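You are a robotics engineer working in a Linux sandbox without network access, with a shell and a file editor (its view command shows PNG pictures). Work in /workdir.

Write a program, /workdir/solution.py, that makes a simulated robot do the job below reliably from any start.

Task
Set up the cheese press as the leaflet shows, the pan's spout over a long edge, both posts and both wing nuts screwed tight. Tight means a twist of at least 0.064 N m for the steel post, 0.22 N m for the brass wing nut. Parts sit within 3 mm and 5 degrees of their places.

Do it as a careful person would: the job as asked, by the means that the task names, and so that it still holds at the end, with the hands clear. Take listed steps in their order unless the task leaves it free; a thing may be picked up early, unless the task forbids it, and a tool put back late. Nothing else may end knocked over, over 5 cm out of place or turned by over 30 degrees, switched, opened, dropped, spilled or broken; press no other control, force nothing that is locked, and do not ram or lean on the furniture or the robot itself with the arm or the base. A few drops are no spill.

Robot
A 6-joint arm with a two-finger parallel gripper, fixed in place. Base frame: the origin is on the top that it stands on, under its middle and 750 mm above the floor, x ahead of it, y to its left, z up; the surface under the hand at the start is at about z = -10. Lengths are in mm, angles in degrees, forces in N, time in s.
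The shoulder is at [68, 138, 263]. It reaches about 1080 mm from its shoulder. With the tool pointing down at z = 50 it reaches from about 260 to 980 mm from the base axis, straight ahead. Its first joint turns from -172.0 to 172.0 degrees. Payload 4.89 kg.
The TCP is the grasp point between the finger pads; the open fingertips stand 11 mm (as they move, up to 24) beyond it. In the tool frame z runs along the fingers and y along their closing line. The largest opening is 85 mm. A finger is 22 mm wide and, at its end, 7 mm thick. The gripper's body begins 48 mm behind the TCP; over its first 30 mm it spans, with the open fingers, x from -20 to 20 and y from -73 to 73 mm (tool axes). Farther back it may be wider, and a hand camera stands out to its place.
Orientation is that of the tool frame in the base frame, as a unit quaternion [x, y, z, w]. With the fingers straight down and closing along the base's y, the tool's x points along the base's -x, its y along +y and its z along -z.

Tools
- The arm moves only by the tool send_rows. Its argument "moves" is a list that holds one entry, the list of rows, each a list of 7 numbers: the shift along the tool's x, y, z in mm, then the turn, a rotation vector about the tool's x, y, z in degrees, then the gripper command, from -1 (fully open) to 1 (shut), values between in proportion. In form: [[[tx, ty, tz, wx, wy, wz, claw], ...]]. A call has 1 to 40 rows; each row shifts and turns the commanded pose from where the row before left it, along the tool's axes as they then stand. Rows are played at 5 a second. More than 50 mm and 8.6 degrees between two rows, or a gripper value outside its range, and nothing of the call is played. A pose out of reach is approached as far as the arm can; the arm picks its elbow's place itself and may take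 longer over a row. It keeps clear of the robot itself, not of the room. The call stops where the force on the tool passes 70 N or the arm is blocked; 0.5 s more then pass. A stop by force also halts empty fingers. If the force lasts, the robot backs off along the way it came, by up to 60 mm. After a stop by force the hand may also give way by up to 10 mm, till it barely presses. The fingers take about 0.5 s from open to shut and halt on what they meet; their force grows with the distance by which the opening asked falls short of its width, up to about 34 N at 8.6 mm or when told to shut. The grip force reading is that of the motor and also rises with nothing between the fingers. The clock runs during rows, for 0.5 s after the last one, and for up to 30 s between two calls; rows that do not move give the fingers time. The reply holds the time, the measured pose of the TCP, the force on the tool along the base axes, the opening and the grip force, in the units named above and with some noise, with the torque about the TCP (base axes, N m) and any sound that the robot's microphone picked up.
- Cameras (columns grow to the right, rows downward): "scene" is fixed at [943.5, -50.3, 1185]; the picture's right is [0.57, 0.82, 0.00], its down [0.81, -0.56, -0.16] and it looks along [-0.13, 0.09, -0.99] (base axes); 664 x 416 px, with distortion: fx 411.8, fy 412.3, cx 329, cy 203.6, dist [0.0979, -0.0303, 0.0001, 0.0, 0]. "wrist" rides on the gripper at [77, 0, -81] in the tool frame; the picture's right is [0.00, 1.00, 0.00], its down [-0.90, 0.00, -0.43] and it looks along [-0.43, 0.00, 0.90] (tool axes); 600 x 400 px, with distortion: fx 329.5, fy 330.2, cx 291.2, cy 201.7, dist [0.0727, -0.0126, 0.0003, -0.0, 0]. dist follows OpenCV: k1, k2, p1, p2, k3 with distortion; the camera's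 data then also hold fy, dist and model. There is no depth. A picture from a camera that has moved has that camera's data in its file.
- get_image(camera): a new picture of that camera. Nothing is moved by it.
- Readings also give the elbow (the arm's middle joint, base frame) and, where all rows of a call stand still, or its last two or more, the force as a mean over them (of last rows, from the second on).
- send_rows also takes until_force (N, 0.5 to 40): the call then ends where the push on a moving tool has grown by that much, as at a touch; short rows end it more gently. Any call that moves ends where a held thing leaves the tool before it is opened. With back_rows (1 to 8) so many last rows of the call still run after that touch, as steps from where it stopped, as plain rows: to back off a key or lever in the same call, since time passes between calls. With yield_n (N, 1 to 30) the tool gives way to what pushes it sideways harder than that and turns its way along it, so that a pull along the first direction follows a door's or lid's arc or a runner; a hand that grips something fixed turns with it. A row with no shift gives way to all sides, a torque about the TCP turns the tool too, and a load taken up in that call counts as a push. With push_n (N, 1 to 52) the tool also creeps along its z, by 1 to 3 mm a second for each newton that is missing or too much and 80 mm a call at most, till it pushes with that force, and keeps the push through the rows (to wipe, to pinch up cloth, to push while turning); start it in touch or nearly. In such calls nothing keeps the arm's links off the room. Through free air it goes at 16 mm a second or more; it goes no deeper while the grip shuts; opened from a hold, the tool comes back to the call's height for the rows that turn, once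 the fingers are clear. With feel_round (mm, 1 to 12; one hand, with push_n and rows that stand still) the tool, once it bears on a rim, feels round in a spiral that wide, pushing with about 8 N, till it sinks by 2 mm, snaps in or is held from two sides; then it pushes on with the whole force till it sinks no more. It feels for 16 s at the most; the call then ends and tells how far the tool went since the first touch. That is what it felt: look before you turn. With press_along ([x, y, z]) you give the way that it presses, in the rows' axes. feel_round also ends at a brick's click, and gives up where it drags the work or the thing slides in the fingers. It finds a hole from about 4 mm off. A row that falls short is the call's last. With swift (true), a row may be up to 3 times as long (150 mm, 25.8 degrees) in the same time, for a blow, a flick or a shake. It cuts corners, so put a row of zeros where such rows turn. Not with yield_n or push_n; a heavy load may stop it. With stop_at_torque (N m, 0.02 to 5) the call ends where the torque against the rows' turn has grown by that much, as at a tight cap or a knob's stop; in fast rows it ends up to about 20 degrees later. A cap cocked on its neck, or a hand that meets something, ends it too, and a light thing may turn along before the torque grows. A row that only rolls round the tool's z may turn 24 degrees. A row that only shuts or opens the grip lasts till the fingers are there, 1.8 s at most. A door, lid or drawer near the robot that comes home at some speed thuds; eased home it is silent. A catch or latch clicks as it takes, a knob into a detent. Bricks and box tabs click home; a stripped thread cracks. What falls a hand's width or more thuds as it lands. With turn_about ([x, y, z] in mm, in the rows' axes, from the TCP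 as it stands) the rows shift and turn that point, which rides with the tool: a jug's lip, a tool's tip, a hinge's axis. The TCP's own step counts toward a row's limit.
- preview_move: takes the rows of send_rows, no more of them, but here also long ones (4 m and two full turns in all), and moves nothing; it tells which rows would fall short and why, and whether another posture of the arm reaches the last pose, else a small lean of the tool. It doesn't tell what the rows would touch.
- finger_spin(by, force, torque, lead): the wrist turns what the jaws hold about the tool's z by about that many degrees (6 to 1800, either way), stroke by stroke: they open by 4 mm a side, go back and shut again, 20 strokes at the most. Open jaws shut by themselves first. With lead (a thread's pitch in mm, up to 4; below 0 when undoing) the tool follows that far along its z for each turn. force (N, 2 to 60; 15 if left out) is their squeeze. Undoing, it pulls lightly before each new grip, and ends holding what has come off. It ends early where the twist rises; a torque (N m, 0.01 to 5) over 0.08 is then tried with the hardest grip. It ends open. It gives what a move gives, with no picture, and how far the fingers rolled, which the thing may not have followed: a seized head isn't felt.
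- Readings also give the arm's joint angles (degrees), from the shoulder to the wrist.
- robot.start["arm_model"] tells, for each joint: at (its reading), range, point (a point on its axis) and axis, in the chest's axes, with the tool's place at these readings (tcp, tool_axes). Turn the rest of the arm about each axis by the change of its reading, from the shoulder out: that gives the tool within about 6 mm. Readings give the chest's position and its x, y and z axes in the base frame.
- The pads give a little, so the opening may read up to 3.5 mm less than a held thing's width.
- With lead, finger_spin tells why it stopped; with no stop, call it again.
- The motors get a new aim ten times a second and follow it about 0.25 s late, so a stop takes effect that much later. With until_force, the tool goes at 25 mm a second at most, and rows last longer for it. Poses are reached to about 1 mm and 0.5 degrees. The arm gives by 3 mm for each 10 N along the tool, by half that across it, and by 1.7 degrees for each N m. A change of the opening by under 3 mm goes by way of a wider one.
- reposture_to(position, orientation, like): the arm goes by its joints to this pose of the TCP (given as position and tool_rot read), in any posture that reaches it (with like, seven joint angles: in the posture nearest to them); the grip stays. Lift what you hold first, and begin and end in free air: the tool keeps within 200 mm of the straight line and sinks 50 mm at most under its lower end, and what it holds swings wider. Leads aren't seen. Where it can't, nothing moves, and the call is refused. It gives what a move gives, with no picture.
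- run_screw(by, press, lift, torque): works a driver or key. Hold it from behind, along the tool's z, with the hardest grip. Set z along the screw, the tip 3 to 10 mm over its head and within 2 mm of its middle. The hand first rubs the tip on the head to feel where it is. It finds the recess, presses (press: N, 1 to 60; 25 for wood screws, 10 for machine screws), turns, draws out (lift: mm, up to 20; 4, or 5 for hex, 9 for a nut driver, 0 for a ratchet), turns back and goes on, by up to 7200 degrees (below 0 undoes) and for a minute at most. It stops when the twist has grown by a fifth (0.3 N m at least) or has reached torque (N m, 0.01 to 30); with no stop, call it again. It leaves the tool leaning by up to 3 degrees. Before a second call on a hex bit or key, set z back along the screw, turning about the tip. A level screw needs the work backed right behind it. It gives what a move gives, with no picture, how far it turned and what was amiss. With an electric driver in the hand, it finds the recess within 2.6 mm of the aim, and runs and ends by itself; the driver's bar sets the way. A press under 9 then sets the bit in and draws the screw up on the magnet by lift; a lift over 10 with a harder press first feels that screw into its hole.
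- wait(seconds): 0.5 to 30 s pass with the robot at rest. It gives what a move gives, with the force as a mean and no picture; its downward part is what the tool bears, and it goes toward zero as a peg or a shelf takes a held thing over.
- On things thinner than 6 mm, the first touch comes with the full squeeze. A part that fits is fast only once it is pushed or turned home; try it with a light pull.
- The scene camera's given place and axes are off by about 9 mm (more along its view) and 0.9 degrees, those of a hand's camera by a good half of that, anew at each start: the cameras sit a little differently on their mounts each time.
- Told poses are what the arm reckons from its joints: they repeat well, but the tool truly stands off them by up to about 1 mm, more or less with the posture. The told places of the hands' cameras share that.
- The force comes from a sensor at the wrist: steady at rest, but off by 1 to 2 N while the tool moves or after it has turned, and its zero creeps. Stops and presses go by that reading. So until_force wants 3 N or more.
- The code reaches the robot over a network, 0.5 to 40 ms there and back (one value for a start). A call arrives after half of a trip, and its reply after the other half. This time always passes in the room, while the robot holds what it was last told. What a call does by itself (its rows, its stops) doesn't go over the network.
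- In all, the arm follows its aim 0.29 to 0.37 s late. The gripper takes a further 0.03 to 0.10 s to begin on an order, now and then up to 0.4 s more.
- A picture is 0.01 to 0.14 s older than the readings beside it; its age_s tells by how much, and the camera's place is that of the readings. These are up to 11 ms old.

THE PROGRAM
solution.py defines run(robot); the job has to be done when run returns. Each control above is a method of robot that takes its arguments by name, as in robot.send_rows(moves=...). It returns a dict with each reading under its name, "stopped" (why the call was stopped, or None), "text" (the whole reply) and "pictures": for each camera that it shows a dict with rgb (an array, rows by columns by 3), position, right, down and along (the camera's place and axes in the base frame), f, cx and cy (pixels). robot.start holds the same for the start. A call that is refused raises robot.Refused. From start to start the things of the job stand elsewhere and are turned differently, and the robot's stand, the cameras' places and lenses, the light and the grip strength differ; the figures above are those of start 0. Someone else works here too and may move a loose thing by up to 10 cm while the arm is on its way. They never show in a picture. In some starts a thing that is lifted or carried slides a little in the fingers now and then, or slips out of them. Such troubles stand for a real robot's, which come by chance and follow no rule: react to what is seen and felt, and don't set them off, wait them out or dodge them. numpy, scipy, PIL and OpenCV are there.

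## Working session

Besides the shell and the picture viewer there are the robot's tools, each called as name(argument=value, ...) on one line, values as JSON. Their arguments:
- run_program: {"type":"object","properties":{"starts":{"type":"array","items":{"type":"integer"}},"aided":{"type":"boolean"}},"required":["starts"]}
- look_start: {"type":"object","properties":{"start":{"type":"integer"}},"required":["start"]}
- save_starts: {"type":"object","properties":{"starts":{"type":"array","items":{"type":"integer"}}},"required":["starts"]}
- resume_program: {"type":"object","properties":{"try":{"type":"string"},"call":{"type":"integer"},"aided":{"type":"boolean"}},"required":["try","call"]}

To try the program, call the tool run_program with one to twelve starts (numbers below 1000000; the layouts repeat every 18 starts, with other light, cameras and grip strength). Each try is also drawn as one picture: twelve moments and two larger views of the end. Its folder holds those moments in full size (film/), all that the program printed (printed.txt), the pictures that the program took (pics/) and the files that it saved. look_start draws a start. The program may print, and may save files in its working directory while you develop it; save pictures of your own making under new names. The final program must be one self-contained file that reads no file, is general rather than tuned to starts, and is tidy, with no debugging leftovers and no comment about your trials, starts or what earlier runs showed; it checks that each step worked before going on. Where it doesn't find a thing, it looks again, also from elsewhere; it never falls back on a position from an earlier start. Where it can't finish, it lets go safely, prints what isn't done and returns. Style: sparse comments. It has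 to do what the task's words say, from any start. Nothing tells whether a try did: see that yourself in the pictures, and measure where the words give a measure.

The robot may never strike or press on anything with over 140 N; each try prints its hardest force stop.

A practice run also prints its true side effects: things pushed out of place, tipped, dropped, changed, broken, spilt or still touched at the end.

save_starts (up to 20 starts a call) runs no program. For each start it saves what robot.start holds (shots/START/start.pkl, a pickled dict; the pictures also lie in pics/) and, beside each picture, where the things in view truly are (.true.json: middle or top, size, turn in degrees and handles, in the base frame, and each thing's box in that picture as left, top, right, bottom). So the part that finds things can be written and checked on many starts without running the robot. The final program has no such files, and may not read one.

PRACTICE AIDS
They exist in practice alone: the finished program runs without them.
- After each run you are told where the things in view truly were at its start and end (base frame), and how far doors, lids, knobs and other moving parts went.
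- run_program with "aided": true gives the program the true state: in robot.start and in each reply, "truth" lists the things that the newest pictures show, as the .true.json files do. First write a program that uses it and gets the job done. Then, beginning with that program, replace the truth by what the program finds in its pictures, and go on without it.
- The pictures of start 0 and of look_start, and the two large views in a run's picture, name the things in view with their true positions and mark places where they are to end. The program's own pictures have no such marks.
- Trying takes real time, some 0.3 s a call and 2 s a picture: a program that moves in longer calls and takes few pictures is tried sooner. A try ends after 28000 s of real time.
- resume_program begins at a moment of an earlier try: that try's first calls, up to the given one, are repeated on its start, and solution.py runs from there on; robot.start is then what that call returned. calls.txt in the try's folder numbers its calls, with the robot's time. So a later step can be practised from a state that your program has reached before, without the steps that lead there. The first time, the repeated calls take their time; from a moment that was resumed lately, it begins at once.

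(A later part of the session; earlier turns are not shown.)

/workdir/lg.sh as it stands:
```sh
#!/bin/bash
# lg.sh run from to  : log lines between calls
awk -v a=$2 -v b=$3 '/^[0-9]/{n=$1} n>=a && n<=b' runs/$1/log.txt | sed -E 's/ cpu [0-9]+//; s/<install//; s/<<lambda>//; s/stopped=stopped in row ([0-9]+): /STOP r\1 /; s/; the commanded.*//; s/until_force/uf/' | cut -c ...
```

```bash
cd /workdir && cat src/e_bench.py
```

```text
# ---------------------------------------------------------------- where things are

# In the leaflet's order. period: of its looks about z; rests: heights over the table at which it may
# stand; clear: the least score of a sighting; seat, mouth: its underside over the bed when in place
# and where it can first catch; grip: the spot between the pads; low: the fingers' lowest point.
Part = namedtuple('Part', 'sides period rests clear seat mouth grip low width gape')
PARTS = {
    'post': Part((-1, 1), 0, (8, 0), 0.42, 5, 13, (0, 0, 168), 151, 9.5, 30),
    'pan': Part((0,), 360, (8, 0), 0.40, 0, 8, (0, 63.2, 14), 6.5, 4.5, 20),
    'mold': Part((0,), 0, (8, 0), 0.48, 4, 10, (0, 48.5, 63), 52, 4.2, 20),
    'follower': Part((0,), 0, (8, 0), 0.48, 46, 74, (0, 0, 25), 13, 25.8, 44),
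    'pusher': Part((0,), 0, (8, 0), 0.50, 56, 80, (0, 0, 35), 22, 47.6, 66),
    'bar': Part((0,), 180, (16, 8, 0), 0.62, 101, 185, (-18, 0, 9), 1.5, 36, 50),
    'spring': Part((-1, 1), 0, (8, 0), 0.44, 117, 185, (0, 0, 19), 7, 20.2, 36),
    'yoke': Part((0,), 180, (16, 8, 0), 0.52, 149, 185, (-18, 0, 6), -4, 30, 46),
    'washer': Part((-1, 1), 0, (15, 8, 0), 0.56, 161, 185, (0, 0, 2.5), -4.5, 25.8, 42),
    'nut': Part((-1, 1), 180, (8, 0), 0.48, 174.5, 185, (0, 0, 7), 1.5, 18.7, 36),
}
SEARCH_ORDER = 'pan', 'mold', 'follower', 'pusher', 'bar', 'yoke', 'washer', 'nut', 'post', 'spring'
BARS = 'bar', 'yoke'
# The tilts at which a part that has fallen may come to rest, other than upright.
FALLEN = {'post': (94,), 'pan': (25,), 'mold': (14,), 'follower': (20,), 'pusher': (20, 90), 'spring': (90,),
          'washer': (25,), 'nut': (30, 60, 90, 130)}
# Other grips, for a part that has fallen: the spot, the width and, unless it is round there, the closing line.
FLANKS = {'post': [((0, 0, 62), 9.5, None), ((0, 0, 82), 9.5, None)],
          'pusher': [((0, 0, 30), 47.6, None)],
          'spring': [((0, 0, 17), 20.2, None)],
          'nut': [((0, 0, 7), 18.7, Y), ((0, 0, 17.5), 45, X), ((17, 0, 15), 4, Y), ((-17, 0, 15), 4, Y)]}
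GAZE = unit(np.array([0, -0.1, 1]))


class Thing:
    def __init__(self, kind, pose, astray=False):
        self.kind, self.pose, self.shape, self.part = kind, pose, SHAPES[kind], PARTS.get(kind)
        self.fitted, self.astray, self.lying = False, astray, tilt(pose) > 50

    @property
    def bottom(self):
        return apply(self.pose, self.shape.skin)[:, 2].min()

    @property
    def middle(self):
        return apply(self.pose, self.shape.middle)

    def overlaps(self, other):
        def inside(a, b):
            local = apply(inverse(b.pose), a.middle)
            if b.part and not b.part.period:
                return norm(local[:2]) < b.shape.bounds.high[0] + 6 and -6 < local[2] < b.shape.height + 6
            return b.shape.bounds.distance(local) < 7
        return inside(self, other) or inside(other, self)


class Bench:
    """Keeps track of the things on the table and moves the hand among them."""

    def __init__(self, robot):
        self.arm = Arm(robot)
        self.kinematics = self.arm.kinematics
        self.things, self.bed, self.leaflet = [], None, None
        self.table, self.hints = 0.0, []
        self.load, self.held = None, None

    @property
    def ceiling(self):
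        """How high things may stand that have not been found."""
        tallest = max((SHAPES[kind].height for kind in self.missing()), default=0) if self.bed in self.things else 240
        return self.table + 30 + tallest

    def loose(self, kind):
        return [thing for thing in self.things if thing.kind == kind and not thing.fitted]

    def missing(self):
        return [kind for kind in SEARCH_ORDER if sum(t.kind == kind for t in self.things) < len(PARTS[kind].sides)]

    def cloud(self, *left_out):
        skins = [apply(t.pose, t.shape.skin) for t in self.things if t is not self.load and t not in left_out]
        return np.vstack([np.zeros((0, 3))] + skins)

    def neighbours(self, thing):
        return [(t.shape, t.pose) for t in self.things
                if t is not thing and t.part and norm(t.middle - thing.middle) < t.shape.radius + thing.shape.radius + 40]

    def go(self, goal, needed=True):
        boxes = PALM + finger_boxes(self.arm.opening)
        if self.load:
            bounds = self.load.shape.bounds
            boxes = boxes + [Box(*zip(bounds.low - [3, 3, 14], bounds.high + 3), self.held)]
        way = self.arm.route(goal, boxes, self.cloud(), self.table + BOARD)
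        if way:
            self.arm.follow(way, 26 if self.load else 42, hold=1)
        elif needed:
            raise Trouble('there is no free way for the arm')
        return bool(way)

    def look(self, target, distance, yaws=None, pitch=15, bother=lambda eyes: 0):
        """A picture of the target from the free pose that comes nearest to what is asked."""
        now, ceiling, tools, costs = self.kinematics.unwound(self.arm.tool)[5], self.ceiling, [], []
        for yaw, tip, scale in product(range(0, 360, 15), range(-35, 46, 10), (1, 1.2, 1.5, 0.85)):
            tool = downward(yaw, tip)
            tool = nudged(tool, target - apply(tool @ MOUNT, GAZE * distance * scale))
            posture = self.kinematics.posture(tool)
            if posture and posture.bend > 22 and tool[2, 3] > ceiling + 30:
                askew = min(abs(wrap(yaw - wanted)) for wanted in yaws) if yaws else 0
                winding = abs(posture.azimuth - posture.roll - now)
                tools.append(tool)
                costs.append(askew / 2 + abs(tip - pitch) + winding / 15 + 70 * abs(scale - 1))
        costs = np.add(costs, bother((np.reshape(tools, (-1, 4, 4)) @ MOUNT)[:, :3, 3]))
        cloud, boxes = self.cloud(), PALM + finger_boxes(self.arm.opening)
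        free = (tools[i] for i in np.argsort(costs) if self.kinematics.clearance(tools[i], boxes, cloud, self.table) > 22)
        for tool in islice(free, 8):
            if self.go(tool, needed=False):
                return self.arm.wrist_view()
        raise Trouble('there is no place to look from')

    def views_of(self, targets, distance):
        for target in targets:
            with suppress(Trouble):
                yield self.look(target, distance), target

    def views_around(self, target, distance, count):
        """Pictures from different sides, with as little as may be in the way."""
        def bother(eyes):
            hidden = [sum(t.shape.hides(t.pose, eyes, target + 12 * way) for t in self.things) > 0 for way in (X, -X, Y, -Y)]
            return 90 * np.mean(hidden, 0) + sum(200 * (1 - 2 * norm(unit(eyes - target) - unit(view.eye - target))).clip(0)
                                                 for view in views)
        views = []
        with suppress(Trouble):
            while len(views) < count:
                views.append(self.look(target, distance, pitch=-5, bother=bother))
        return views

    def candidates(self, view, kind, centre, span, levels, yaws=None):
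        shape, period = SHAPES[kind], PARTS[kind].period
        if yaws is None or not period:
            yaws = np.arange(0, period or 1, np.clip(400 / shape.radius, 3, 15))
        stances = [[shift(z=level) @ turn(Z * yaw) for yaw in yaws] for level in levels]
        return [pose for same in stances for pose in search(view, shape, same, centre, span, 3 if span < 50 else 16)]

    def scan(self, view, centre, span, thorough=False):
        """Adds the missing parts that the picture shows."""
        for kind in self.missing():
            part, shape = PARTS[kind], SHAPES[kind]
            levels = [self.table + rest for rest in (part.rests if thorough else part.rests[:1])]
            sightings = [fit([view], shape, pose, spread=(5, 5, 0, 0, 0, 5 * bool(part.period)))
                         for pose in self.candidates(view, kind, centre, span, levels)]
            for sighting in sorted(sightings, key=lambda s: -s.score):
                thing = Thing(kind, sighting.pose)
                if (sighting.score > part.clear + 0.04 and sighting.seen > (0.55 if kind == 'pan' else 0.75) and kind in self.missing()
                        and not any(thing.overlaps(other) for other in self.things)
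                        and (kind != 'pan' or self.aim_spout(thing, [view]))):
                    self.things.append(thing)

    def aim_spout(self, pan, views):
        bearing = spout_bearing(views, pan.pose)
        if bearing is not None and abs(bearing) > 10:
            best = best_of(fit(views, pan.shape, pan.pose @ turn(Z * (bearing + extra)), spread=(2, 2, 0, 0, 0, 3))
                           for extra in (-6, -3, 0, 3, 6))
            if not pan.astray or best.score > judge(views, pan.shape, pan.pose).score - 0.03:
                pan.pose = best.pose
        return bearing is not None

    def leads(self, kind, view, centre, span):
        """Poses, at any height and tilt, in which the picture may show the part."""
        shape, part = SHAPES[kind], PARTS[kind]
        step = 90 if kind == 'pan' else np.clip(270 / shape.radius, 2.5, 15)
        count = 4 if span < 100 else 24 if len(part.sides) > 1 else 6
        for tip in (0, *FALLEN.get(kind, ())):
            yaws = np.arange(0, 360, step if tip > 45 else 30) if tip else np.arange(0, part.period or 1, step)
            tipped = turn(X * tip) @ shift(*-shape.middle)
            rise = self.table - apply(tipped, shape.skin)[:, 2].min()
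            highest = 40 if tip > 45 or kind == 'post' else 100 if tip else max(100, part.seat + 50)
            for level in rise + np.arange(BOARD, highest, np.clip(1300 / shape.radius, 18, 50)):
                if abs(level - centre[2]) < span + 5:
                    stances = [shift(z=level) @ turn(Z * yaw) @ tipped for yaw in yaws]
                    yield from search(view, shape, stances, centre, span, count)

    def weigh(self, kind, pose, views):
        """Judges a pose by the part's edges and, where these say too little, by its surface."""
        seen = judge(views, SHAPES[kind], pose, self.neighbours(Thing(kind, pose)))
        cue = np.mean([CUES[kind](view, pose) for view in views]) if kind in CUES else 0
        return seen._replace(score=seen.score * (seen.seen if kind == 'post' else 1) + 0.3 * cue)

    def resolve(self, kind, pose, views):
        """The fit with all six degrees free."""
        shape, spread = SHAPES[kind], (3, 3, 3, 4, 4, 4 * bool(PARTS[kind].period))
        others, frame = self.neighbours(Thing(kind, pose)), pose @ shift(*shape.middle)
        return self.weigh(kind, fit(views, shape, pose, others, spread, (6, 5, 4, 3, 3, 2, 2), frame).pose, views)

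    def polish(self, kind, best, views):
        """Jolts a sighting out of fits that are only nearly right."""
        middle = shift(*SHAPES[kind].middle)
        jolts = [shift(*axis * way) for axis in (X, Y, Z) for way in (-7, 7)]
        jolts += [turn(axis * angle) for axis in (X, Y) for angle in (-12, -5, 5, 12)]
        jolts += [turn(X * 180)] * int(tilt(best.pose) > 70)
        jolts += [turn(Z * yaw) @ turn(X * 90) for yaw in range(0, 180, 20) if kind == 'spring']
        for _ in range(4):
            starts = [best.pose @ middle @ jolt @ inverse(middle) for jolt in jolts]
            if kind == 'pan':
                starts.append(best_of(judge(views, SPOUT, best.pose @ turn(Z * spin)) for spin in range(360)).pose)
            better = self.ranked(kind, [self.resolve(kind, start, views) for start in starts if tilt(start) < 150], 0)
            if not better or better[0].score < best.score + 0.01:
                break
            best = better[0]
        return best

    def has_room(self, thing):
        """Whether the part could be there: over the table and not inside something known."""
        skin = apply(thing.pose, thing.shape.skin)
        core = skin + unit(thing.middle - skin) * 1.5
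        sunk = sum(other.shape.holds(other.pose, core) for other in self.things
                   if norm(other.middle - thing.middle) < other.shape.radius + thing.shape.radius)
        return thing.bottom > self.table - 4 and np.mean(sunk > 0) < 0.2

    def ranked(self, kind, sightings, gap):
        """The sightings that can be true, best first, without those within the gap of a better one."""
        ends, kept = np.outer((0, 2), SHAPES[kind].middle), []
        for s in sorted(sightings, key=lambda s: -s.score):
            if (len(kept) < 20 and s.seen > 0.4 and self.has_room(Thing(kind, s.pose))
                    and all(norm(apply(s.pose, ends) - apply(k.pose, ends)).max() >= gap for k in kept)):
                kept.append(s)
        return kept

    def locate(self, kind, views, centre, span):
        """Sightings of a part that may lie anyhow, best first."""
        shape, found = SHAPES[kind], []
        for view, other in permutations(views[:2], 2):
            for pose in self.leads(kind, view, centre, span):
                ray = view.eye - apply(pose, shape.middle)
                pose = best_of(judge([other], shape, nudged(pose, ray * up / ray[2])) for up in range(-24, 29, 4)).pose
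                found.append(self.weigh(kind, pose, views))
        return self.ranked(kind, [self.resolve(kind, s.pose, views) for s in self.ranked(kind, found, 0)], span / 9)

    def examine(self, kind, spot):
        """Adds the part if close pictures from several sides show it near the spot."""
        shape = SHAPES[kind]
        views = self.views_around(spot, 170 + 1.3 * shape.radius, 3)
        found = [self.polish(kind, s, views) for s in self.locate(kind, views, spot, 30 + 0.4 * shape.radius)[:3]]
        for pose, score, _ in self.ranked(kind, found, 0)[:1]:
            if score > 0.42:
                self.things.append(Thing(kind, upright(pose) if tilt(pose) * shape.radius < 110 else pose, astray=True))

    def seek(self, targets):
        """Looks for missing parts that may lie anyhow: from afar for leads, then at each lead from close by."""
        examined = {kind: [] for kind in PARTS}
        for target in targets:
            views = self.views_around(target, 380, 2) if self.missing() else []
            for kind in self.missing():
                spots = [apply(s.pose, SHAPES[kind].middle) for s in self.locate(kind, views, target, 200) if s.score > 0.24]
                for spot in [spot for spot in spots if all(norm(spot - old) > 15 for old in examined[kind])][:3]:
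                    if kind in self.missing():
                        examined[kind].append(spot)
                        self.examine(kind, spot)

    def pinpoint(self, thing, views):
        """Sharpens a loose part's pose from close pictures; forgets the part if they don't show it."""
        part, others, level = thing.part, self.neighbours(thing), thing.pose[2, 3]
        starts = [thing.pose]
        if not thing.astray:
            yaws = heading(thing.pose) + np.array([-1, 0, 1]) * 400 / thing.shape.radius
            levels = self.table + np.array(part.rests) if views[1:] else [level]
            starts += self.candidates(views[-1], thing.kind, thing.middle, 16, levels, yaws)
        turns, reaches = bool(part.period or thing.lying), (3, 3, 2, 2) if thing.astray else (7, 5, 4, 3, 3, 2, 2)
        found = [fit(views, thing.shape, pose, others, (5, 5, 0, 0, 0, 5 * turns), reaches) for pose in starts]
        best = max(found, key=lambda s: s.score + 0.03 * np.isclose(s.pose[2, 3], level))
        alone = [fit([view], thing.shape, best.pose, others, (2, 2, 1, 0, 0, 0), (7, 5, 4, 3, 2, 2)) for view in views]
        score = max(best.score, min((s.score for s in alone if s.seen > 0.4), default=0))
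        if score < (0.27 if thing.astray else part.clear - 0.1):
            self.forget(thing)
            raise Trouble('it is not where it was')
        thing.pose = best.pose
        if thing.kind == 'pan' and self.aim_spout(thing, views) and not np.allclose(thing.pose, best.pose):
            raise Trouble('its spout points another way')

    def forget(self, thing):
        self.things.remove(thing)
        below = np.array([*thing.middle[:2], self.table + 25])
        self.hints = [below, thing.middle + 30 * X] + [below + 130 * way for way in (X, -X, Y, -Y)]

    def slabs(self, view, kind, yaws, centre, span):
        """Sightings of the bed or the leaflet, best first."""
        shape = SHAPES[kind]
        poses = search(view, shape, [shift(z=self.table) @ turn(Z * yaw) for yaw in yaws], centre, span, 12)
        found = [fit([view], shape, pose, (), (15, 15, 12, 0, 0, 5), (8, 6, 5, 4, 3, 2, 2)) for pose in poses]
        found = [s._replace(score=s.score * (1 + paleness(view, shape, s.pose)) / 2) for s in found if s.seen > 0.55]
        return sorted(found, key=lambda s: -s.score)

    def find_bed(self):
        def guesses():
            for _ in range(2):
                for sighting in self.slabs(self.arm.scene_view(), 'bed', range(0, 180, 3), 600 * X, 560)[:2]:
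                    yield sighting.pose[:3, 3]
            for reach, angle in product((700, 450), (0, 30, -30, 60, -60)):
                yield reach * np.array([cos(angle), sin(angle), 0])
        for view, target in self.views_of(guesses(), 450):
            for sighting in self.slabs(view, 'bed', range(0, 180, 3), target, 220)[:1]:
                if sighting.score > 0.5:
                    facing = sighting.pose[:3, 1] @ sighting.pose[:3, 3] > 0
                    return sighting.pose @ turn(Z * 180 * facing), view
        raise Trouble('the bed was not found')

    def find_leaflet(self):
        """Looks for the leaflet's stand on the robot's side of the bed, where the arm could meet it."""
        yaws = heading(self.bed.pose) + np.arange(-75, 76, 3)
        for along in (0, 220, -220):
            with suppress(Trouble):
                target = apply(self.bed.pose, [along, 320, 130])
                views = [self.look(target, 520, [heading(self.bed.pose) + 90], 10)]
                for sighting in self.slabs(views[0], 'leaflet', yaws, target, 300)[:1]:
                    if sighting.score > 0.42:
                        ray = apply(sighting.pose, SHAPES['leaflet'].middle) - views[0].eye
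                        pose = nudged(sighting.pose, ray * (self.table - sighting.pose[2, 3]) / ray[2])
                        self.leaflet = Thing('leaflet', pose)
                        self.things.append(self.leaflet)
                        return

    def measure_bed(self):
        """Finds the bed and, from pictures of it, the table's height and the hand camera's mount."""
        for _ in range(3):
            pose, view = self.find_bed()
            self.bed, self.table = Thing('bed', pose), pose[2, 3]
            if not self.leaflet:
                self.find_leaflet()
            across = heading(pose) - 90
            views = [view] + [self.look(self.bed.middle, 400, [across + yaw]) for yaw in (110, 0, -110)]
            calibrate_roughly(views)
            pose = calibrate(views, fit(views, self.bed.shape, pose, spread=(9, 9, 9, 0, 0, 3)).pose)
            if judge(views, self.bed.shape, pose).score > 0.45:
                self.bed.pose, self.table = pose, pose[2, 3]
                self.things.append(self.bed)
                return
        raise Trouble('the bed could not be measured')

    def spots(self):
        around = [(320, -30), (-330, -30), (400, 40), (-430, -30), (250, 80), (-250, 80), (0, 130), (0, -150),
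                  (600, 0), (-650, 0), (400, 280), (-400, 280)]
        return [apply(self.bed.pose, [x, y, 30]) for x, y in around]

    def survey(self, thorough=False):
        for view, target in self.views_of((spot for spot in self.spots() if self.missing()), 420):
            self.scan(view, target, 250, thorough)

    def find_missing(self):
        if self.missing():
            self.arm.grip(85)
        self.seek(self.hints)
        self.survey()
        self.survey(thorough=True)
        self.seek(self.spots())
        if self.missing():
            raise Lost('not found: ' + ', '.join(self.missing()))

    def track_bed(self, views):
        """Follows the bed, and all that is on it, if it has been moved; tells whether it has."""
        bed, others = self.bed, self.neighbours(self.bed)
        best = fit(views, bed.shape, bed.pose, others, (1, 1, 0, 0, 0, 0.5))
        if best.seen < 0.12:
            found = [fit(views, t.shape, t.pose, self.neighbours(t), [1] * 6) for t in self.things if t.fitted]
            if max((s.score for s in found if s.seen > 0.1), default=1) > 0.33:
                return False
            raise Trouble('the press is not where it was')
        if best.score < 0.45:
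            stances = [shift(z=self.table) @ turn(Z * (heading(bed.pose) + yaw)) for yaw in range(-45, 46, 3)]
            found = [fit(views, bed.shape, pose, others, (5, 5, 0, 0, 0, 3))
                     for pose in search(views[-1], bed.shape, stances, bed.middle, 130, 8)]
            best = best_of([best] + [s for s in found if s.score > best.score + 0.15 and s.seen > 0.2])
        if best.score < 0.25:
            raise Trouble('the bed is not where it was')
        corners = bed.shape.bounds.corners
        if norm(apply(best.pose, corners) - apply(bed.pose, corners)).max() < 1.3:
            return False
        self.move_press(best.pose)
        return True

    def move_press(self, pose):
        change = pose @ inverse(self.bed.pose)
        for thing in self.things:
            if thing.fitted or thing is self.bed:
                thing.pose = change @ thing.pose

    def track_load(self, view, trust):
        """Measures how the held part sits between the fingers, where it can slide and tip."""
        kind, shape, tool = self.load.kind, self.load.shape, view.carrier
        pivot = tool @ shift(*apply(self.held, self.load.part.grip))
        local = inverse(pivot) @ tool @ self.held

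        def tried(slide, tip, spread, reaches):
            pose = fit([view], shape, nudged(pivot, -Z * slide) @ turn(Y * tip) @ local, (), spread, reaches, pivot).pose
            seen = judge([view], shape, pose, (), 0.2 if kind == 'post' else 1)
            return seen._replace(score=seen.score - min(0.1, 0.015 * norm(rotation_between(tool @ self.held, pose))))
        best = tried(0, 0, (0.2, 0.3, 0.2, 0.3, 0.1, 0.2), (4, 3, 2, 2))
        tips = range(-24, 25, 4) if kind in BARS else (0, -2, 2, -5, 5) if kind == 'post' else (0, -7, 7, -14, 14)
        slid = best_of(tried(slide, tip, (0.3, 0.3, 1, 0.3, 0.6 if tip else 0.1, 0.2), (8, 6, 4, 3, 2, 2))
                       for slide, tip in product(np.arange(-3, min(shape.height, 36), 2.5), tips))
        if slid.score > best.score + trust:
            best = slid
        self.load.pose, self.held = best.pose, inverse(tool) @ best.pose
```

```bash
cd /workdir && cat dev/log.py dev/full.py; ./lg.sh 019_start7 575 690 190
```

```text
import pickle, time, os, json
np.set_printoptions(precision=1, suppress=True, linewidth=200)
NAMES = {'marble press bed': 'bed', 'drip pan': 'pan', 'cheese mold': 'mold', 'follower disc': 'follower', 'pusher block': 'pusher',
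         'maple press bar': 'bar', 'coil spring': 'spring', 'walnut yoke': 'yoke', 'brass washer': 'washer', 'steel post': 'post',
         'brass wing nut': 'nut', 'cheese press leaflet': 'leaflet'}
STD = {'text', 'truth', 'pictures', 'position', 'tool_rot', 'contact_force', 'torque', 'opening', 'finger_force', 'joint angles', 'elbow',
       'chest position', 'chest axes', 'time_s', "joints allow a turn about the tool's z of", 'mean force'}


class Logged:
    def __init__(self, robot):
        self.r, self.start, self.Refused, self.last = robot, robot.start, robot.Refused, robot.start
        self.n = 0
        self.f = open('log.txt', 'w')
        self.truth = robot.start.get('truth', [])
        self.job = None
        pickle.dump(robot.start, open('start.pkl', 'wb'))

    def say(self, *a):
        print(*a, file=self.f, flush=True)

    def __getattr__(self, name):
        def call(**kw):
            import sys
            out = getattr(self.r, name)(**kw)
            self.n += 1
            fr, st = sys._getframe(1), []
            while fr and fr.f_code.co_name != 'run':
                st.append(fr.f_code.co_name); fr = fr.f_back
            st = [s for s in st if s not in ('call', 'play', 'wrist_view', 'wrapped')][:3]
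            if name == 'get_image':
                self.truth = out.get('truth', [])
                o = dict(out, last={k: v for k, v in self.last.items() if k not in ('pictures', 'truth')}, stack=st)
                j = self.job
                if j:
                    o['state'] = j.dev_state()
                o['pictures'] = {c: dict(p, rgb=cv2.imencode('.png', p['rgb'])[1]) for c, p in out['pictures'].items()}
                pickle.dump(o, open(f'p{self.n:04d}.pkl', 'wb'))
                self.say(self.n, 'PIC', kw['camera'], '<'.join(st))
            else:
                self.last = out
                ex = ' '.join(f'{k[:40]}={str(v)[:70]}' for k, v in out.items() if k not in STD and v is not None and not k.startswith('stopped in'))
                self.say(self.n, out.get('time_s'), '<'.join(st), *[f'{k}={v}' for k, v in kw.items() if k != 'moves'],
                         str([out.get('position'), 'F', out.get('mean force', out.get('contact_force')), 'tz', out['torque'][2], 'o', out['opening'], 'j6', out['joint angles'][6]]).replace(', ', ' ').replace("'", '')[1:-1], ex)
            return out
        return call


def run(robot):
    import traceback
    robot = Logged(robot)
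    job = Job(robot)
    robot.job = job
    job.dev_state = lambda: dict(things=[(t.kind, t.pose.copy(), t.fitted) for t in job.things], mount=job.arm.camera.mount.copy(), table=job.table,
                                 held=job.held, load=job.load.kind if job.load else None)
    g = globals()
    t0 = time.process_time()

    def true_of(kind, pose):
        c = []
        for t in robot.truth:
            if NAMES.get(t['name']) == kind:
                P = shift(*t['centre'][:2], t['foot_top_z'][0]) @ turn(Z * t['yaw'])
                c.append((P @ shift(0, 11.5 * (kind == 'pan')), t['tilt']))
        if not c:
            return ''
        P, tl = min(c, key=lambda a: apart(a[0], pose))
        return f'ERR {pose[:3, 3] - P[:3, 3]} yaw {wrap(heading(pose) - heading(P), 180):.1f} tilt {tl}'

    last = {}

    def spy(name):
        f = g[name]
        def wrapped(*a, **k):
            r = f(*a, **k)
            last.setdefault(name, []).append(r)
            return r
        g[name] = wrapped
    spy('fit'); spy('judge'); spy('best_of')

    def hook(name, after):
        f = getattr(job, name)
        def wrapped(*a, **k):
            last.clear()
            before = dict(held=job.held, bed=job.bed.pose if job.bed else None, things=list(job.things))
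            r = None
            try:
                r = f(*a, **k)
                return r
            finally:
                try:
                    robot.say('  ##', name, after(r, before, *a), f'cpu {time.process_time() - t0:.0f}')
                except Exception as e:
                    robot.say('  ##', name, 'hook failed', repr(e))
        setattr(job, name, wrapped)
    sc = lambda s: f'{s.score:.2f}/{s.seen:.2f}'
    hook('pinpoint', lambda r, b, t, v: f"{t.kind} {sc(max(last['fit'], key=lambda s: s.score))} {t.pose[:3, 3]} {true_of(t.kind, t.pose)}")
    hook('lower', lambda r, b, seat, h, *a: f"{r} to {h} {(job.arm.tool @ job.held - seat)[:3, 3]} tilt {tilt(job.arm.tool @ job.held):.1f}")
    hook('scan', lambda r, b, *a: [f'{t.kind} {t.pose[:3, 3]} {true_of(t.kind, t.pose)[:24]}' for t in job.things if t not in b['things']])
    hook('slabs', lambda r, b, v, k, *a: f"{k} {[sc(s) for s in r[:3]]} {r[0].pose[:3, 3]} {heading(r[0].pose):.1f} {true_of(k, r[0].pose)}")
    hook('measure_bed', lambda r, b: f"{job.bed.pose[:3, 3]} {true_of('bed', job.bed.pose)} mount {(inverse(MOUNT) @ job.arm.camera.mount)[:3, 3]}")
    hook('track_bed', lambda r, b, v: f"{r} {sc(last['fit'][0])} d {(last['fit'][0].pose - b['bed'])[:2, 3]} {heading(last['fit'][0].pose) - heading(b['bed']):.2f} {true_of('bed', job.bed.pose)}")
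    hook('track_load', lambda r, b, v, tr: f"{job.load.kind} {sc(last['judge'][1])} slid {sc(last['best_of'][-1])} d {(job.held - b['held'])[:3, 3]} {rotation_between(inverse(job.held), inverse(b['held']))} {true_of(job.load.kind, job.load.pose)}")
    spy('spout_bearing')
    hook('inspect', lambda r, b, t, s, *a: f"{t.kind} {sc(last['fit'][-1])} off {(last['fit'][-1].pose - job.bed.pose @ shift(s * 95, 0, 25 + t.part.seat))[:3, 3]} {true_of(t.kind, t.pose)} {r} {last.get('spout_bearing', '')}")
    hook('choose', lambda r, b, k, s: f"{k} {s} at {r[0].pose[:3, 3]} lean {lean(r[0].pose @ r[1].hold):.0f} {np.array(job.kinematics.posture(r[0].pose @ r[1].hold)[:3])} in {lean(r[1].hold):.0f} w {r[1].part.width} c {r[1].cost:.0f}")
    hook('enter', lambda r, b, seat: f"{r} {(job.arm.tool @ job.held - seat)[:3, 3]}")
    hook('free_place_for_leaflet', lambda r, b: f"{(r - job.leaflet.pose)[:2, 3]} {heading(r) - heading(job.leaflet.pose):.0f}")
    def near(kind, pose):
        c = [(norm(apply(pose, SHAPES[kind].middle) - t['centre']), t['tilt']) for t in robot.truth if NAMES.get(t['name']) == kind]
        return 'e%.0f T%d' % min(c) if c else '-'
    hook('locate', lambda r, b, k, v, *a: f"{k} views {len(v)} " + '; '.join(f'{sc(s)} t{tilt(s.pose):.0f} {near(k, s.pose)}' for s in r[:4]))
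    hook('polish', lambda r, b, k, *a: f"{k} {sc(r)} t{tilt(r.pose):.0f} {near(k, r.pose)}")
    hook('aim_wings', lambda r, b, n, v: f"{sc(last['best_of'][-1])} was {sc(last['fit'][9])} d {wrap(heading(last['fit'][9].pose) - heading(n.pose), 180):.0f} {true_of('nut', n.pose)}")
    hook('wrench_foot', lambda r, b, p: f"{r}")
    import builtins
    g['print'] = lambda *a, **k: builtins.print(*a, **k) if 'file' in k else (builtins.print(f'[{robot.n}]', *a), robot.say('  !!', *a))
    try:
        job.assemble()
    except (Trouble, Lost, robot.Refused) as trouble:
        print(f'Stopped: {trouble}')
    except Exception:
        print(traceback.format_exc()[-900:])
    print('Not done: ' + ', '.join(job.undone()) if job.undone() else 'done', f'cpu {time.process_time() - t0:.0f}')
575 PIC wrist look<views_around<examine
576 1732.7 follow<go<look [748.3 219.8 123.9] F [0.8 -2.3 0.7] tz -0.08 o 85.2 j6 106.3 
577 PIC wrist look<views_around<examine
578 1741.1 follow<go<look [747.9 214.6 101.0] F [7.8 -12.5 2.9] tz -0.08 o 85.2 j6 -81.7 
579 PIC wrist look<views_around<examine
  ## locate spring views 3 0.27/0.97 t91 e9 T0; 0.26/1.00 t91 e33 T0; 0.18/0.88 t89 e16 T0; 0.15/1.00 t90 e24 T0
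  ## polish spring 0.31/0.97 t91 e9 T0
  ## polish spring 0.26/1.00 t91 e33 T0
  ## polish spring 0.22/0.80 t84 e15 T0
580 1753.3 follow<go<look [765.2 241.9 111.6] F [7.8 -12.6 2.9] tz 0.1 o 85.2 j6 -83.0 
581 PIC wrist look<views_around<examine
582 1758.8 follow<go<look [768.4 240.2 112.3] F [5.1 -8.3 2.1] tz 0.11 o 85.2 j6 -6.8 
583 PIC wrist look<views_around<examine
584 1763.0 follow<go<look [766.2 236.1 112.1] F [1.3 -2.3 0.6] tz -0.01 o 85.2 j6 84.6 
585 PIC wrist look<views_around<examine
  ## locate spring views 3 0.48/1.00 t91 e6 T90; 0.46/1.00 t89 e4 T90; 0.35/1.00 t85 e10 T90; 0.15/1.00 t4 e6 T90
  ## polish spring 0.56/1.00 t90 e1 T90
  ## polish spring 0.48/1.00 t91 e4 T90
  ## polish spring 0.57/1.00 t90 e1 T90
  ## choose spring -1 at [748.8 183.9   7.3] lean 21 [   1.9   64.9 -164.1] in 21 w 20.2 c 32
586 1785.4 grip<pick [766.2 236.1 112.6] F [1.59 -2.64 0.29] tz -0.03 o 36.0 j6 84.6 
587 1794.2 follow<go<pick [772.9 177.6 152.4] F [9.2 -14.9 3.4] tz -0.59 o 36.0 j6 -164.5 
588 1795.8 follow<go<pick [773.1 177.5 92.3] F [8.9 -14.7 3.4] tz -0.57 o 36.0 j6 -164.5 
589 PIC wrist pick
  ## pinpoint spring 0.68/1.00 [748.6 182.9   7.3] ERR [-0.4 -1.1 -0.7] yaw -75.0 tilt 0
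590 1798.6 probe<pick uf=7 [755.6 181.8 46.5] F [0.1 0.0 0.1] tz 0.0 o 36.0 j6 -164.2 
591 1800.0 probe<pick uf=7 [754.0 181.1 40.5] F [0.1 -0.2 -0.5] tz 0.0 o 36.0 j6 -164.3 
592 1801.1 grip<take<pick [754.0 181.0 40.3] F [-0.11 0.2 -0.56] tz 0.01 o 20.4 j6 -163.9 
593 1803.0 probe<lift<pick uf=20 [753.8 180.5 70.8] F [0.4 -0.4 -0.6] tz -0.03 o 20.4 j6 -164.0 
  !! fitting the spring: there is no free way for the arm
594 1805.6 probe<lift<put_back uf=20 [754.3 180.2 101.2] F [-0.6 0.1 -0.2] tz -0.02 o 20.4 j6 -164.0 
595 1807.4 follow<go<put_back [754.3 181.9 70.3] F [-0.5 0.3 0.4] tz 0.02 o 20.4 j6 -164.0 
596 1811.6 probe<put_back<let_go uf=4 [754.1 182.1 40.2] F [-0.2 -0.6 1.2] tz -0.05 o 20.4 j6 -164.0 STOP r19 the force on the tool changed by as much as was ask
597 1812.7 grip<release<let_go [754.1 182.1 40.0] F [0.25 -0.41 0.4] tz 0.01 o 30.4 j6 -164.3 
598 1813.7 grip<let_go<retry [754.1 182.1 40.1] F [0.51 -0.27 0.22] tz 0.0 o 30.4 j6 -164.3 
599 1817.0 follow<withdraw<let_go [754.1 181.7 191.2] F [0.1 -0.2 0.2] tz -0.02 o 30.4 j6 -164.3 
600 1820.9 follow<go<look [613.4 86.2 367.7] F [0.0 0.8 1.2] tz -0.06 o 30.4 j6 -168.9 
601 PIC wrist look<retry<assemble
  ## track_bed False 0.65/0.60 d [-0.7 -0.2] -0.00 ERR [-0.4 -0.9 -0.4] yaw -0.0 tilt 0
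602 1822.4 grip<find_missing [613.5 86.3 367.6] F [0.05 0.62 1.31] tz -0.04 o 85.2 j6 -168.9 
603 1826.0 follow<go<look [821.6 164.5 295.1] F [-0.1 -0.1 0.7] tz -0.04 o 85.2 j6 -163.2 
604 PIC wrist look<views_around<seek
605 1829.8 follow<go<look [748.0 108.0 295.5] F [-0.9 2.2 -0.1] tz -0.04 o 85.2 j6 -94.0 
606 PIC wrist look<views_around<seek
  ## locate spring views 2 0.52/1.00 t93 e174 T0; 0.51/1.00 t99 e80 T0; 0.49/1.00 t1 e1 T0; 0.41/1.00 t2 e262 T90
607 1842.9 follow<go<look [912.0 127.4 118.8] F [-1.6 2.1 0.2] tz -0.02 o 85.2 j6 -92.1 
608 PIC wrist look<views_around<examine
609 1846.7 follow<go<look [910.0 125.4 118.7] F [0.4 -0.1 0.7] tz -0.02 o 85.2 j6 -166.0 
610 PIC wrist look<views_around<examine
611 1852.3 follow<go<look [914.8 124.9 119.5] F [-3.8 6.6 -1.5] tz -0.14 o 85.2 j6 -15.5 
612 PIC wrist look<views_around<examine
  ## locate spring views 3 0.15/1.00 t95 e211 T0; 0.13/1.00 t89 e227 T0; 0.13/1.00 t88 e226 T0
  ## polish spring 0.15/1.00 t95 e211 T0
  ## polish spring 0.20/1.00 t81 e228 T0
  ## polish spring 0.18/1.00 t83 e226 T0
613 1865.3 follow<go<look [674.8 197.8 146.3] F [-7.1 11.1 -2.4] tz -0.05 o 85.2 j6 67.1 
614 PIC wrist look<views_around<examine
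615 1868.8 follow<go<look [682.1 231.8 141.8] F [-8.1 13.1 -2.2] tz 0.58 o 85.2 j6 124.0 
616 PIC wrist look<views_around<examine
617 1872.2 follow<go<look [706.3 218.6 177.6] F [-9.2 15.4 -2.7] tz 0.58 o 85.2 j6 160.0 
618 PIC wrist look<views_around<examine
  ## locate spring views 3 0.18/1.00 t2 e94 T0; 0.16/1.00 t3 e59 T0; 0.14/1.00 t3 e99 T0; 0.13/1.00 t5 e40 T0
  ## polish spring 0.18/1.00 t2 e94 T0
  ## polish spring 0.20/1.00 t16 e58 T0
  ## polish spring 0.19/1.00 t5 e98 T0
619 1888.8 follow<go<look [760.9 191.0 124.3] F [-9.0 14.8 -2.7] tz 0.56 o 85.2 j6 157.6 
620 PIC wrist look<views_around<examine
621 1892.1 follow<go<look [755.9 215.1 120.2] F [-8.2 13.4 -2.3] tz 0.59 o 85.2 j6 121.0 
622 PIC wrist look<views_around<examine
623 1898.4 follow<go<look [773.9 157.1 119.0] F [-6.6 11.3 -2.2] tz 0.05 o 85.2 j6 42.5 
624 PIC wrist look<views_around<examine
  ## locate spring views 3 0.84/1.00 t2 e2 T0; 0.55/1.00 t2 e8 T0; 0.53/1.00 t2 e7 T0; 0.38/1.00 t2 e15 T0
  ## polish spring 0.84/1.00 t2 e2 T0
  ## polish spring 0.84/1.00 t1 e2 T0
  ## polish spring 0.84/1.00 t1 e2 T0
  ## choose spring -1 at [779.1 230.8  16.6] lean 28 [14.8 92.2 41.2] in 62 w 20.2 c 35
625 1916.6 grip<pick [773.9 157.1 119.0] F [-6.49 11.27 -2.53] tz 0.05 o 31.6 j6 42.5 
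626 1921.8 follow<go<pick [739.2 255.0 82.6] F [-5.3 8.4 -1.0] tz -0.39 o 31.6 j6 42.8 
627 PIC wrist pick
  ## pinpoint spring 0.47/1.00 [778.2 231.4  16.6] ERR [12.2 -7.6 12.6] yaw -2.8 tilt 90
628 1924.7 probe<pick uf=7 [756.8 242.6 40.0] F [-0.2 0.0 -0.1] tz 0.01 o 31.6 j6 40.3 
629 1926.0 probe<pick uf=7 [759.2 241.2 34.5] F [-0.1 0.0 0.5] tz 0.02 o 31.6 j6 40.1 
630 1927.2 grip<take<pick [759.2 241.2 34.2] F [0.18 -0.17 0.91] tz 0.01 o 19.6 j6 40.1 
631 1929.1 probe<lift<pick uf=20 [759.6 241.3 63.3] F [0.2 0.2 -0.8] tz -0.04 o 19.6 j6 40.1 
632 1935.7 follow<go<place [577.0 1.0 260.6] F [-0.9 3.0 -2.7] tz 0.2 o 19.6 j6 9.6 
633 PIC wrist sight<place<_tipping_place
  ## track_load spring 0.25/0.55 slid 0.58/0.54 d [-1.8 -0.1  0.5] [ 0. -0.  0.] ERR [ 0.5 -0.8  1.4] yaw 45.1 tilt 0
  ## track_bed False 0.79/0.08 d [-0.2  0.1] -0.17 ERR [-0.4 -0.9 -0.4] yaw -0.0 tilt 0
634 1938.8 probe<place<_tipping_place uf=5 [576.1 2.4 243.1] F [0.1 0.1 -0.4] tz 0.01 o 19.6 j6 10.1 
635 1939.9 probe<lower<enter uf=4 [576.0 2.5 239.9] F [-0.1 -0.2 0.1] tz -0.02 o 19.6 j6 10.1 
  ## lower False to 75 [-0.1 -0.4 75.1] tilt 0.2
636 1941.0 probe<lower<enter uf=4 [575.5 3.6 237.2] F [0.0 -0.2 -0.3] tz -0.03 o 19.6 j6 10.2 
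  ## lower False to 72.5 [-0.6  0.7 72.4] tilt 0.2
637 1942.2 probe<lower<enter uf=4 [576.5 3.2 234.5] F [0.2 -0.2 -0.4] tz -0.01 o 19.6 j6 10.2 
  ## lower False to 70 [ 0.4  0.3 69.7] tilt 0.2
638 1944.5 probe<lower<enter uf=3 [575.9 2.7 227.2] F [-0.3 0.8 0.2] tz 0.02 o 19.6 j6 10.1 
  ## lower False to 62 [-0.2 -0.2 62.4] tilt 0.2
639 1947.7 probe<lower<enter uf=4 [576.1 3.0 185.7] F [1.9 -0.5 -1.1] tz 0.02 o 19.6 j6 10.2 STOP r13 the force on the tool changed by as much as was ask
  ## lower True to 6.0 [ 0.   0.1 20.9] tilt 0.2
640 1948.9 probe<lower<enter uf=4 [576.2 3.0 185.8] F [1.3 -0.9 -0.9] tz -0.06 o 19.6 j6 10.2 STOP r4 the force on the tool changed by as much as was aske
  ## lower True to 1.0 [ 0.1  0.1 21. ] tilt 0.2
641 1950.4 probe<lower<enter uf=6 [576.0 3.1 172.1] F [2.4 -0.8 2.1] tz 0.01 o 19.6 j6 10.1 
  ## lower False to 6.0 [-0.1  0.3  7.4] tilt 0.2
642 1952.5 probe<lower<enter uf=6 [575.9 3.1 165.4] F [3.0 -1.2 0.8] tz -0.04 o 19.6 j6 10.1 
  ## lower False to 1.0 [-0.2  0.3  0.7] tilt 0.2
  ## enter True [-0.2  0.3  0.7]
643 1953.7 grip<release [575.5 3.2 165.2] F [0.81 -0.29 -0.47] tz -0.03 o 30.0 j6 10.1 
644 1956.2 follow<withdraw<inspect [575.4 3.2 259.5] F [-0.2 0.0 -0.9] tz -0.06 o 30.0 j6 10.1 
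645 1957.5 grip<inspect [575.4 3.2 259.4] F [0.07 -0.13 -1.01] tz -0.06 o 85.2 j6 10.1 
646 1961.9 follow<go<look [563.4 20.2 275.8] F [-1.3 1.3 -0.1] tz -0.05 o 85.2 j6 79.3 
647 PIC wrist look<inspect
648 1966.1 follow<go<look [558.5 15.3 275.3] F [2.7 -4.4 1.7] tz 0.0 o 85.2 j6 -14.4 
649 PIC wrist look<inspect
  ## track_bed False 0.64/0.55 d [0.1 0.7] 0.08 ERR [-0.4 -0.9 -0.4] yaw -0.0 tilt 0
  ## inspect spring 0.57/0.89 off [-0.5  0.6  0.5] ERR [ 0.1 -0.6 -0.4] yaw 45.0 tilt 0 True 
  ## choose spring 1 at [748.8 182.7   7.5] lean 28 [ 13.6  76.6 105.3] in 28 w 20.2 c 35
650 1969.5 grip<pick [558.5 15.3 275.3] F [2.71 -4.48 1.78] tz 0.01 o 35.6 j6 -14.4 
651 1975.3 follow<go<pick [749.3 215.7 90.6] F [-0.7 0.4 1.5] tz -0.02 o 35.6 j6 107.4 
652 PIC wrist pick
  ## pinpoint spring 0.50/1.00 [748.7 183.    7.5] ERR [-0.3 -1.  -0.5] yaw -75.0 tilt 0
653 1978.2 probe<pick uf=7 [749.5 192.7 48.0] F [-0.3 0.2 -0.2] tz 0.0 o 35.6 j6 105.6 the forearm leant on something, up to 13=
654 1979.5 probe<pick uf=7 [752.7 193.4 48.9] F [-0.2 0.1 -0.2] tz -0.01 o 35.6 j6 105.5 the forearm leant on something, up to 50= hardest press of base, trunk or arm so f=50 N
655 1980.6 grip<take<pick [751.6 193.2 48.8] F [1.26 0.48 3.85] tz 0.0 o 19.6 j6 105.3 the forearm leant on something, up to 50= hardest press of base, trunk or arm so f=50 N
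656 1982.6 probe<lift<pick uf=20 [747.9 190.7 67.9] F [0.1 0.2 0.3] tz 0.02 o 19.6 j6 105.2 the forearm leant on something, up to 31= hardest press of base, trunk or arm so f=50 N
657 1991.6 follow<go<_tipping_place [725.2 161.9 193.9] F [17.4 -0.1 -0.4] tz -0.54 o 19.6 j6 -123.8 hardest press of base, trunk or arm so f=50 N
658 1994.8 follow<go<_tipping_place [723.7 151.9 153.0] F [6.3 -12.1 11.0] tz -0.72 o 19.6 j6 -166.6 STOP r14 the force on the tool passed its limit at 85 N (the hardest press of base, trunk
  !! fitting the spring: the arm was held up: stopped in row 14: the force on the tool passed its limit at 85 N (the readings are from after the stop)
659 2000.3 probe<lift<put_back uf=20 [723.4 152.4 268.3] F [0.1 -0.2 -0.4] tz 0.0 o 19.6 j6 -166.7 hardest press of base, trunk or arm so f=50 N stops so far=1, the hardest at 85 N
660 2009.2 follow<go<put_back [748.5 193.0 267.8] F [-7.9 12.2 -2.4] tz 0.47 o 19.6 j6 105.5 hardest press of base, trunk or arm so f=50 N stops so far=1, the hardest at 85 N
661 2012.1 follow<go<put_back [748.6 193.1 78.8] F [-7.6 12.4 -2.0] tz 0.47 o 19.6 j6 105.4 hardest press of base, trunk or arm so f=50 N stops so far=1, the hardest at 85 N
662 2018.6 probe<put_back<let_go uf=4 [752.3 198.2 55.3] F [-0.2 0.1 -0.8] tz 0.0 o 19.6 j6 105.8 STOP r26 the arm was blocked (forearm on something outside); the forearm leant on something,
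663 2019.7 grip<release<let_go [752.3 198.4 55.5] F [-0.02 -0.31 -0.53] tz -0.01 o 30.0 j6 105.8 hardest press of base, trunk or arm so f=80 N stops so far=2, the hardest at 85 N
664 2022.8 follow<withdraw<let_go [752.4 198.4 192.0] F [0.2 -0.2 -0.2] tz -0.03 o 30.0 j6 105.8 hardest press of base, trunk or arm so f=80 N stops so far=2, the hardest at 85 N
665 2027.0 follow<go<look [629.7 67.2 368.7] F [-0.5 1.0 -1.5] tz -0.03 o 30.0 j6 76.4 hardest press of base, trunk or arm so f=80 N stops so far=2, the hardest at 85 N
666 PIC wrist look<retry<assemble
  ## track_bed True 0.12/0.63 d [ 0.3 -0.3] -0.00 ERR [-1.4 -0.3 -0.4] yaw -0.3 tilt 0
667 2029.3 grip<find_missing [629.7 67.3 368.5] F [0.08 0.73 -1.7] tz 0.01 o 85.2 j6 76.4 hardest press of base, trunk or arm so f=80 N stops so far=2, the hardest at 85 N
668 2032.9 follow<go<look [752.9 263.7 293.2] F [-0.2 0.5 -0.6] tz 0.0 o 85.2 j6 102.3 hardest press of base, trunk or arm so f=80 N stops so far=2, the hardest at 85 N
669 PIC wrist look<views_around<seek
670 2036.7 follow<go<look [680.6 207.1 295.5] F [2.9 -4.1 0.5] tz 0.04 o 85.2 j6 21.9 hardest press of base, trunk or arm so f=80 N stops so far=2, the hardest at 85 N
671 PIC wrist look<views_around<seek
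  ## locate spring views 2 0.69/1.00 t4 e3 T0; 0.52/1.00 t5 e139 T0; 0.47/1.00 t86 e88 T0; 0.44/1.00 t89 e112 T0
672 2050.5 follow<go<look [752.3 180.5 124.0] F [-1.5 2.2 -0.8] tz 0.02 o 85.2 j6 125.5 hardest press of base, trunk or arm so f=80 N stops so far=2, the hardest at 85 N
673 PIC wrist look<views_around<examine
674 2057.1 follow<go<look [772.8 179.1 121.9] F [2.1 -3.9 0.6] tz -0.01 o 85.2 j6 17.9 hardest press of base, trunk or arm so f=80 N stops so far=2, the hardest at 85 N
675 PIC wrist look<views_around<examine
676 2062.8 follow<go<look [745.0 215.5 118.2] F [0.4 -0.9 0.5] tz -0.02 o 85.2 j6 89.8 hardest press of base, trunk or arm so f=80 N stops so far=2, the hardest at 85 N
677 PIC wrist look<views_around<examine
  ## locate spring views 3 0.69/1.00 t2 e2 T0; 0.38/1.00 t1 e10 T0; 0.29/1.00 t90 e9 T0; 0.24/1.00 t1 e23 T0
  ## polish spring 0.72/1.00 t3 e2 T0
  ## polish spring 0.72/1.00 t3 e2 T0
  ## polish spring 0.29/1.00 t90 e9 T0
  ## choose spring 1 at [753.8 184.2   6.8] lean 35 [-1.6 52.3 23.8] in 35 w 20.2 c 23
678 2082.4 grip<pick [745.0 215.5 118.4] F [0.73 -0.86 0.38] tz -0.04 o 36.4 j6 89.8 hardest press of base, trunk or arm so f=80 N stops so far=2, the hardest at 85 N
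679 2086.5 follow<go<pick [788.6 163.2 84.7] F [1.8 -1.9 -0.5] tz -0.04 o 36.4 j6 23.2 hardest press of base, trunk or arm so f=80 N stops so far=2, the hardest at 85 N
680 PIC wrist pick
  ## pinpoint spring 0.72/1.00 [753.4 185.4   6.8] ERR [-0.6 -0.6 -1.2] yaw -73.9 tilt 0
681 2089.4 probe<pick uf=7 [764.1 179.8 44.3] F [0.6 0.0 -0.3] tz 0.02 o 36.4 j6 23.7 hardest press of base, trunk or arm so f=80 N stops so far=2, the hardest at 85 N
682 2090.5 probe<pick uf=7 [761.7 180.9 39.3] F [-0.2 -0.3 0.2] tz -0.03 o 36.4 j6 23.8 hardest press of base, trunk or arm so f=80 N stops so far=2, the hardest at 85 N
683 2091.7 grip<take<pick [761.4 180.9 39.7] F [-0.16 0.12 0.65] tz 0.0 o 19.6 j6 24.0 hardest press of base, trunk or arm so f=80 N stops so far=2, the hardest at 85 N
684 2093.6 probe<lift<pick uf=20 [761.3 181.0 69.7] F [0.1 -0.7 -0.6] tz -0.07 o 19.6 j6 24.0 hardest press of base, trunk or arm so f=80 N stops so far=2, the hardest at 85 N
  !! fitting the spring: there is no free way for the arm
685 2095.8 probe<lift<put_back uf=20 [761.3 181.2 100.1] F [-0.1 0.1 0.3] tz 0.01 o 19.6 j6 24.0 hardest press of base, trunk or arm so f=80 N stops so far=2, the hardest at 85 N
686 2097.6 follow<go<put_back [761.6 180.9 69.1] F [0.1 -0.4 0.1] tz -0.02 o 19.6 j6 23.8 hardest press of base, trunk or arm so f=80 N stops so far=2, the hardest at 85 N
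687 2101.7 probe<put_back<let_go uf=4 [761.7 181.0 40.0] F [-0.3 0.5 0.8] tz 0.02 o 19.6 j6 23.8 STOP r18 the force on the tool changed by as much as was ask hardest press of base, trunk or 
688 2102.9 grip<release<let_go [761.7 181.0 40.0] F [-0.45 0.16 0.02] tz 0.01 o 30.0 j6 23.8 hardest press of base, trunk or arm so f=80 N stops so far=2, the hardest at 85 N
689 2105.0 follow<withdraw<let_go [762.2 181.1 110.3] F [0.2 0.5 0.2] tz 0.06 o 30.0 j6 23.8 hardest press of base, trunk or arm so f=80 N stops so far=2, the hardest at 85 N
690 2109.2 follow<go<look [641.9 64.2 368.2] F [-0.3 -0.3 0.2] tz -0.02 o 30.0 j6 19.8 hardest press of base, trunk or arm so f=80 N stops so far=2, the hardest at 85 N
```

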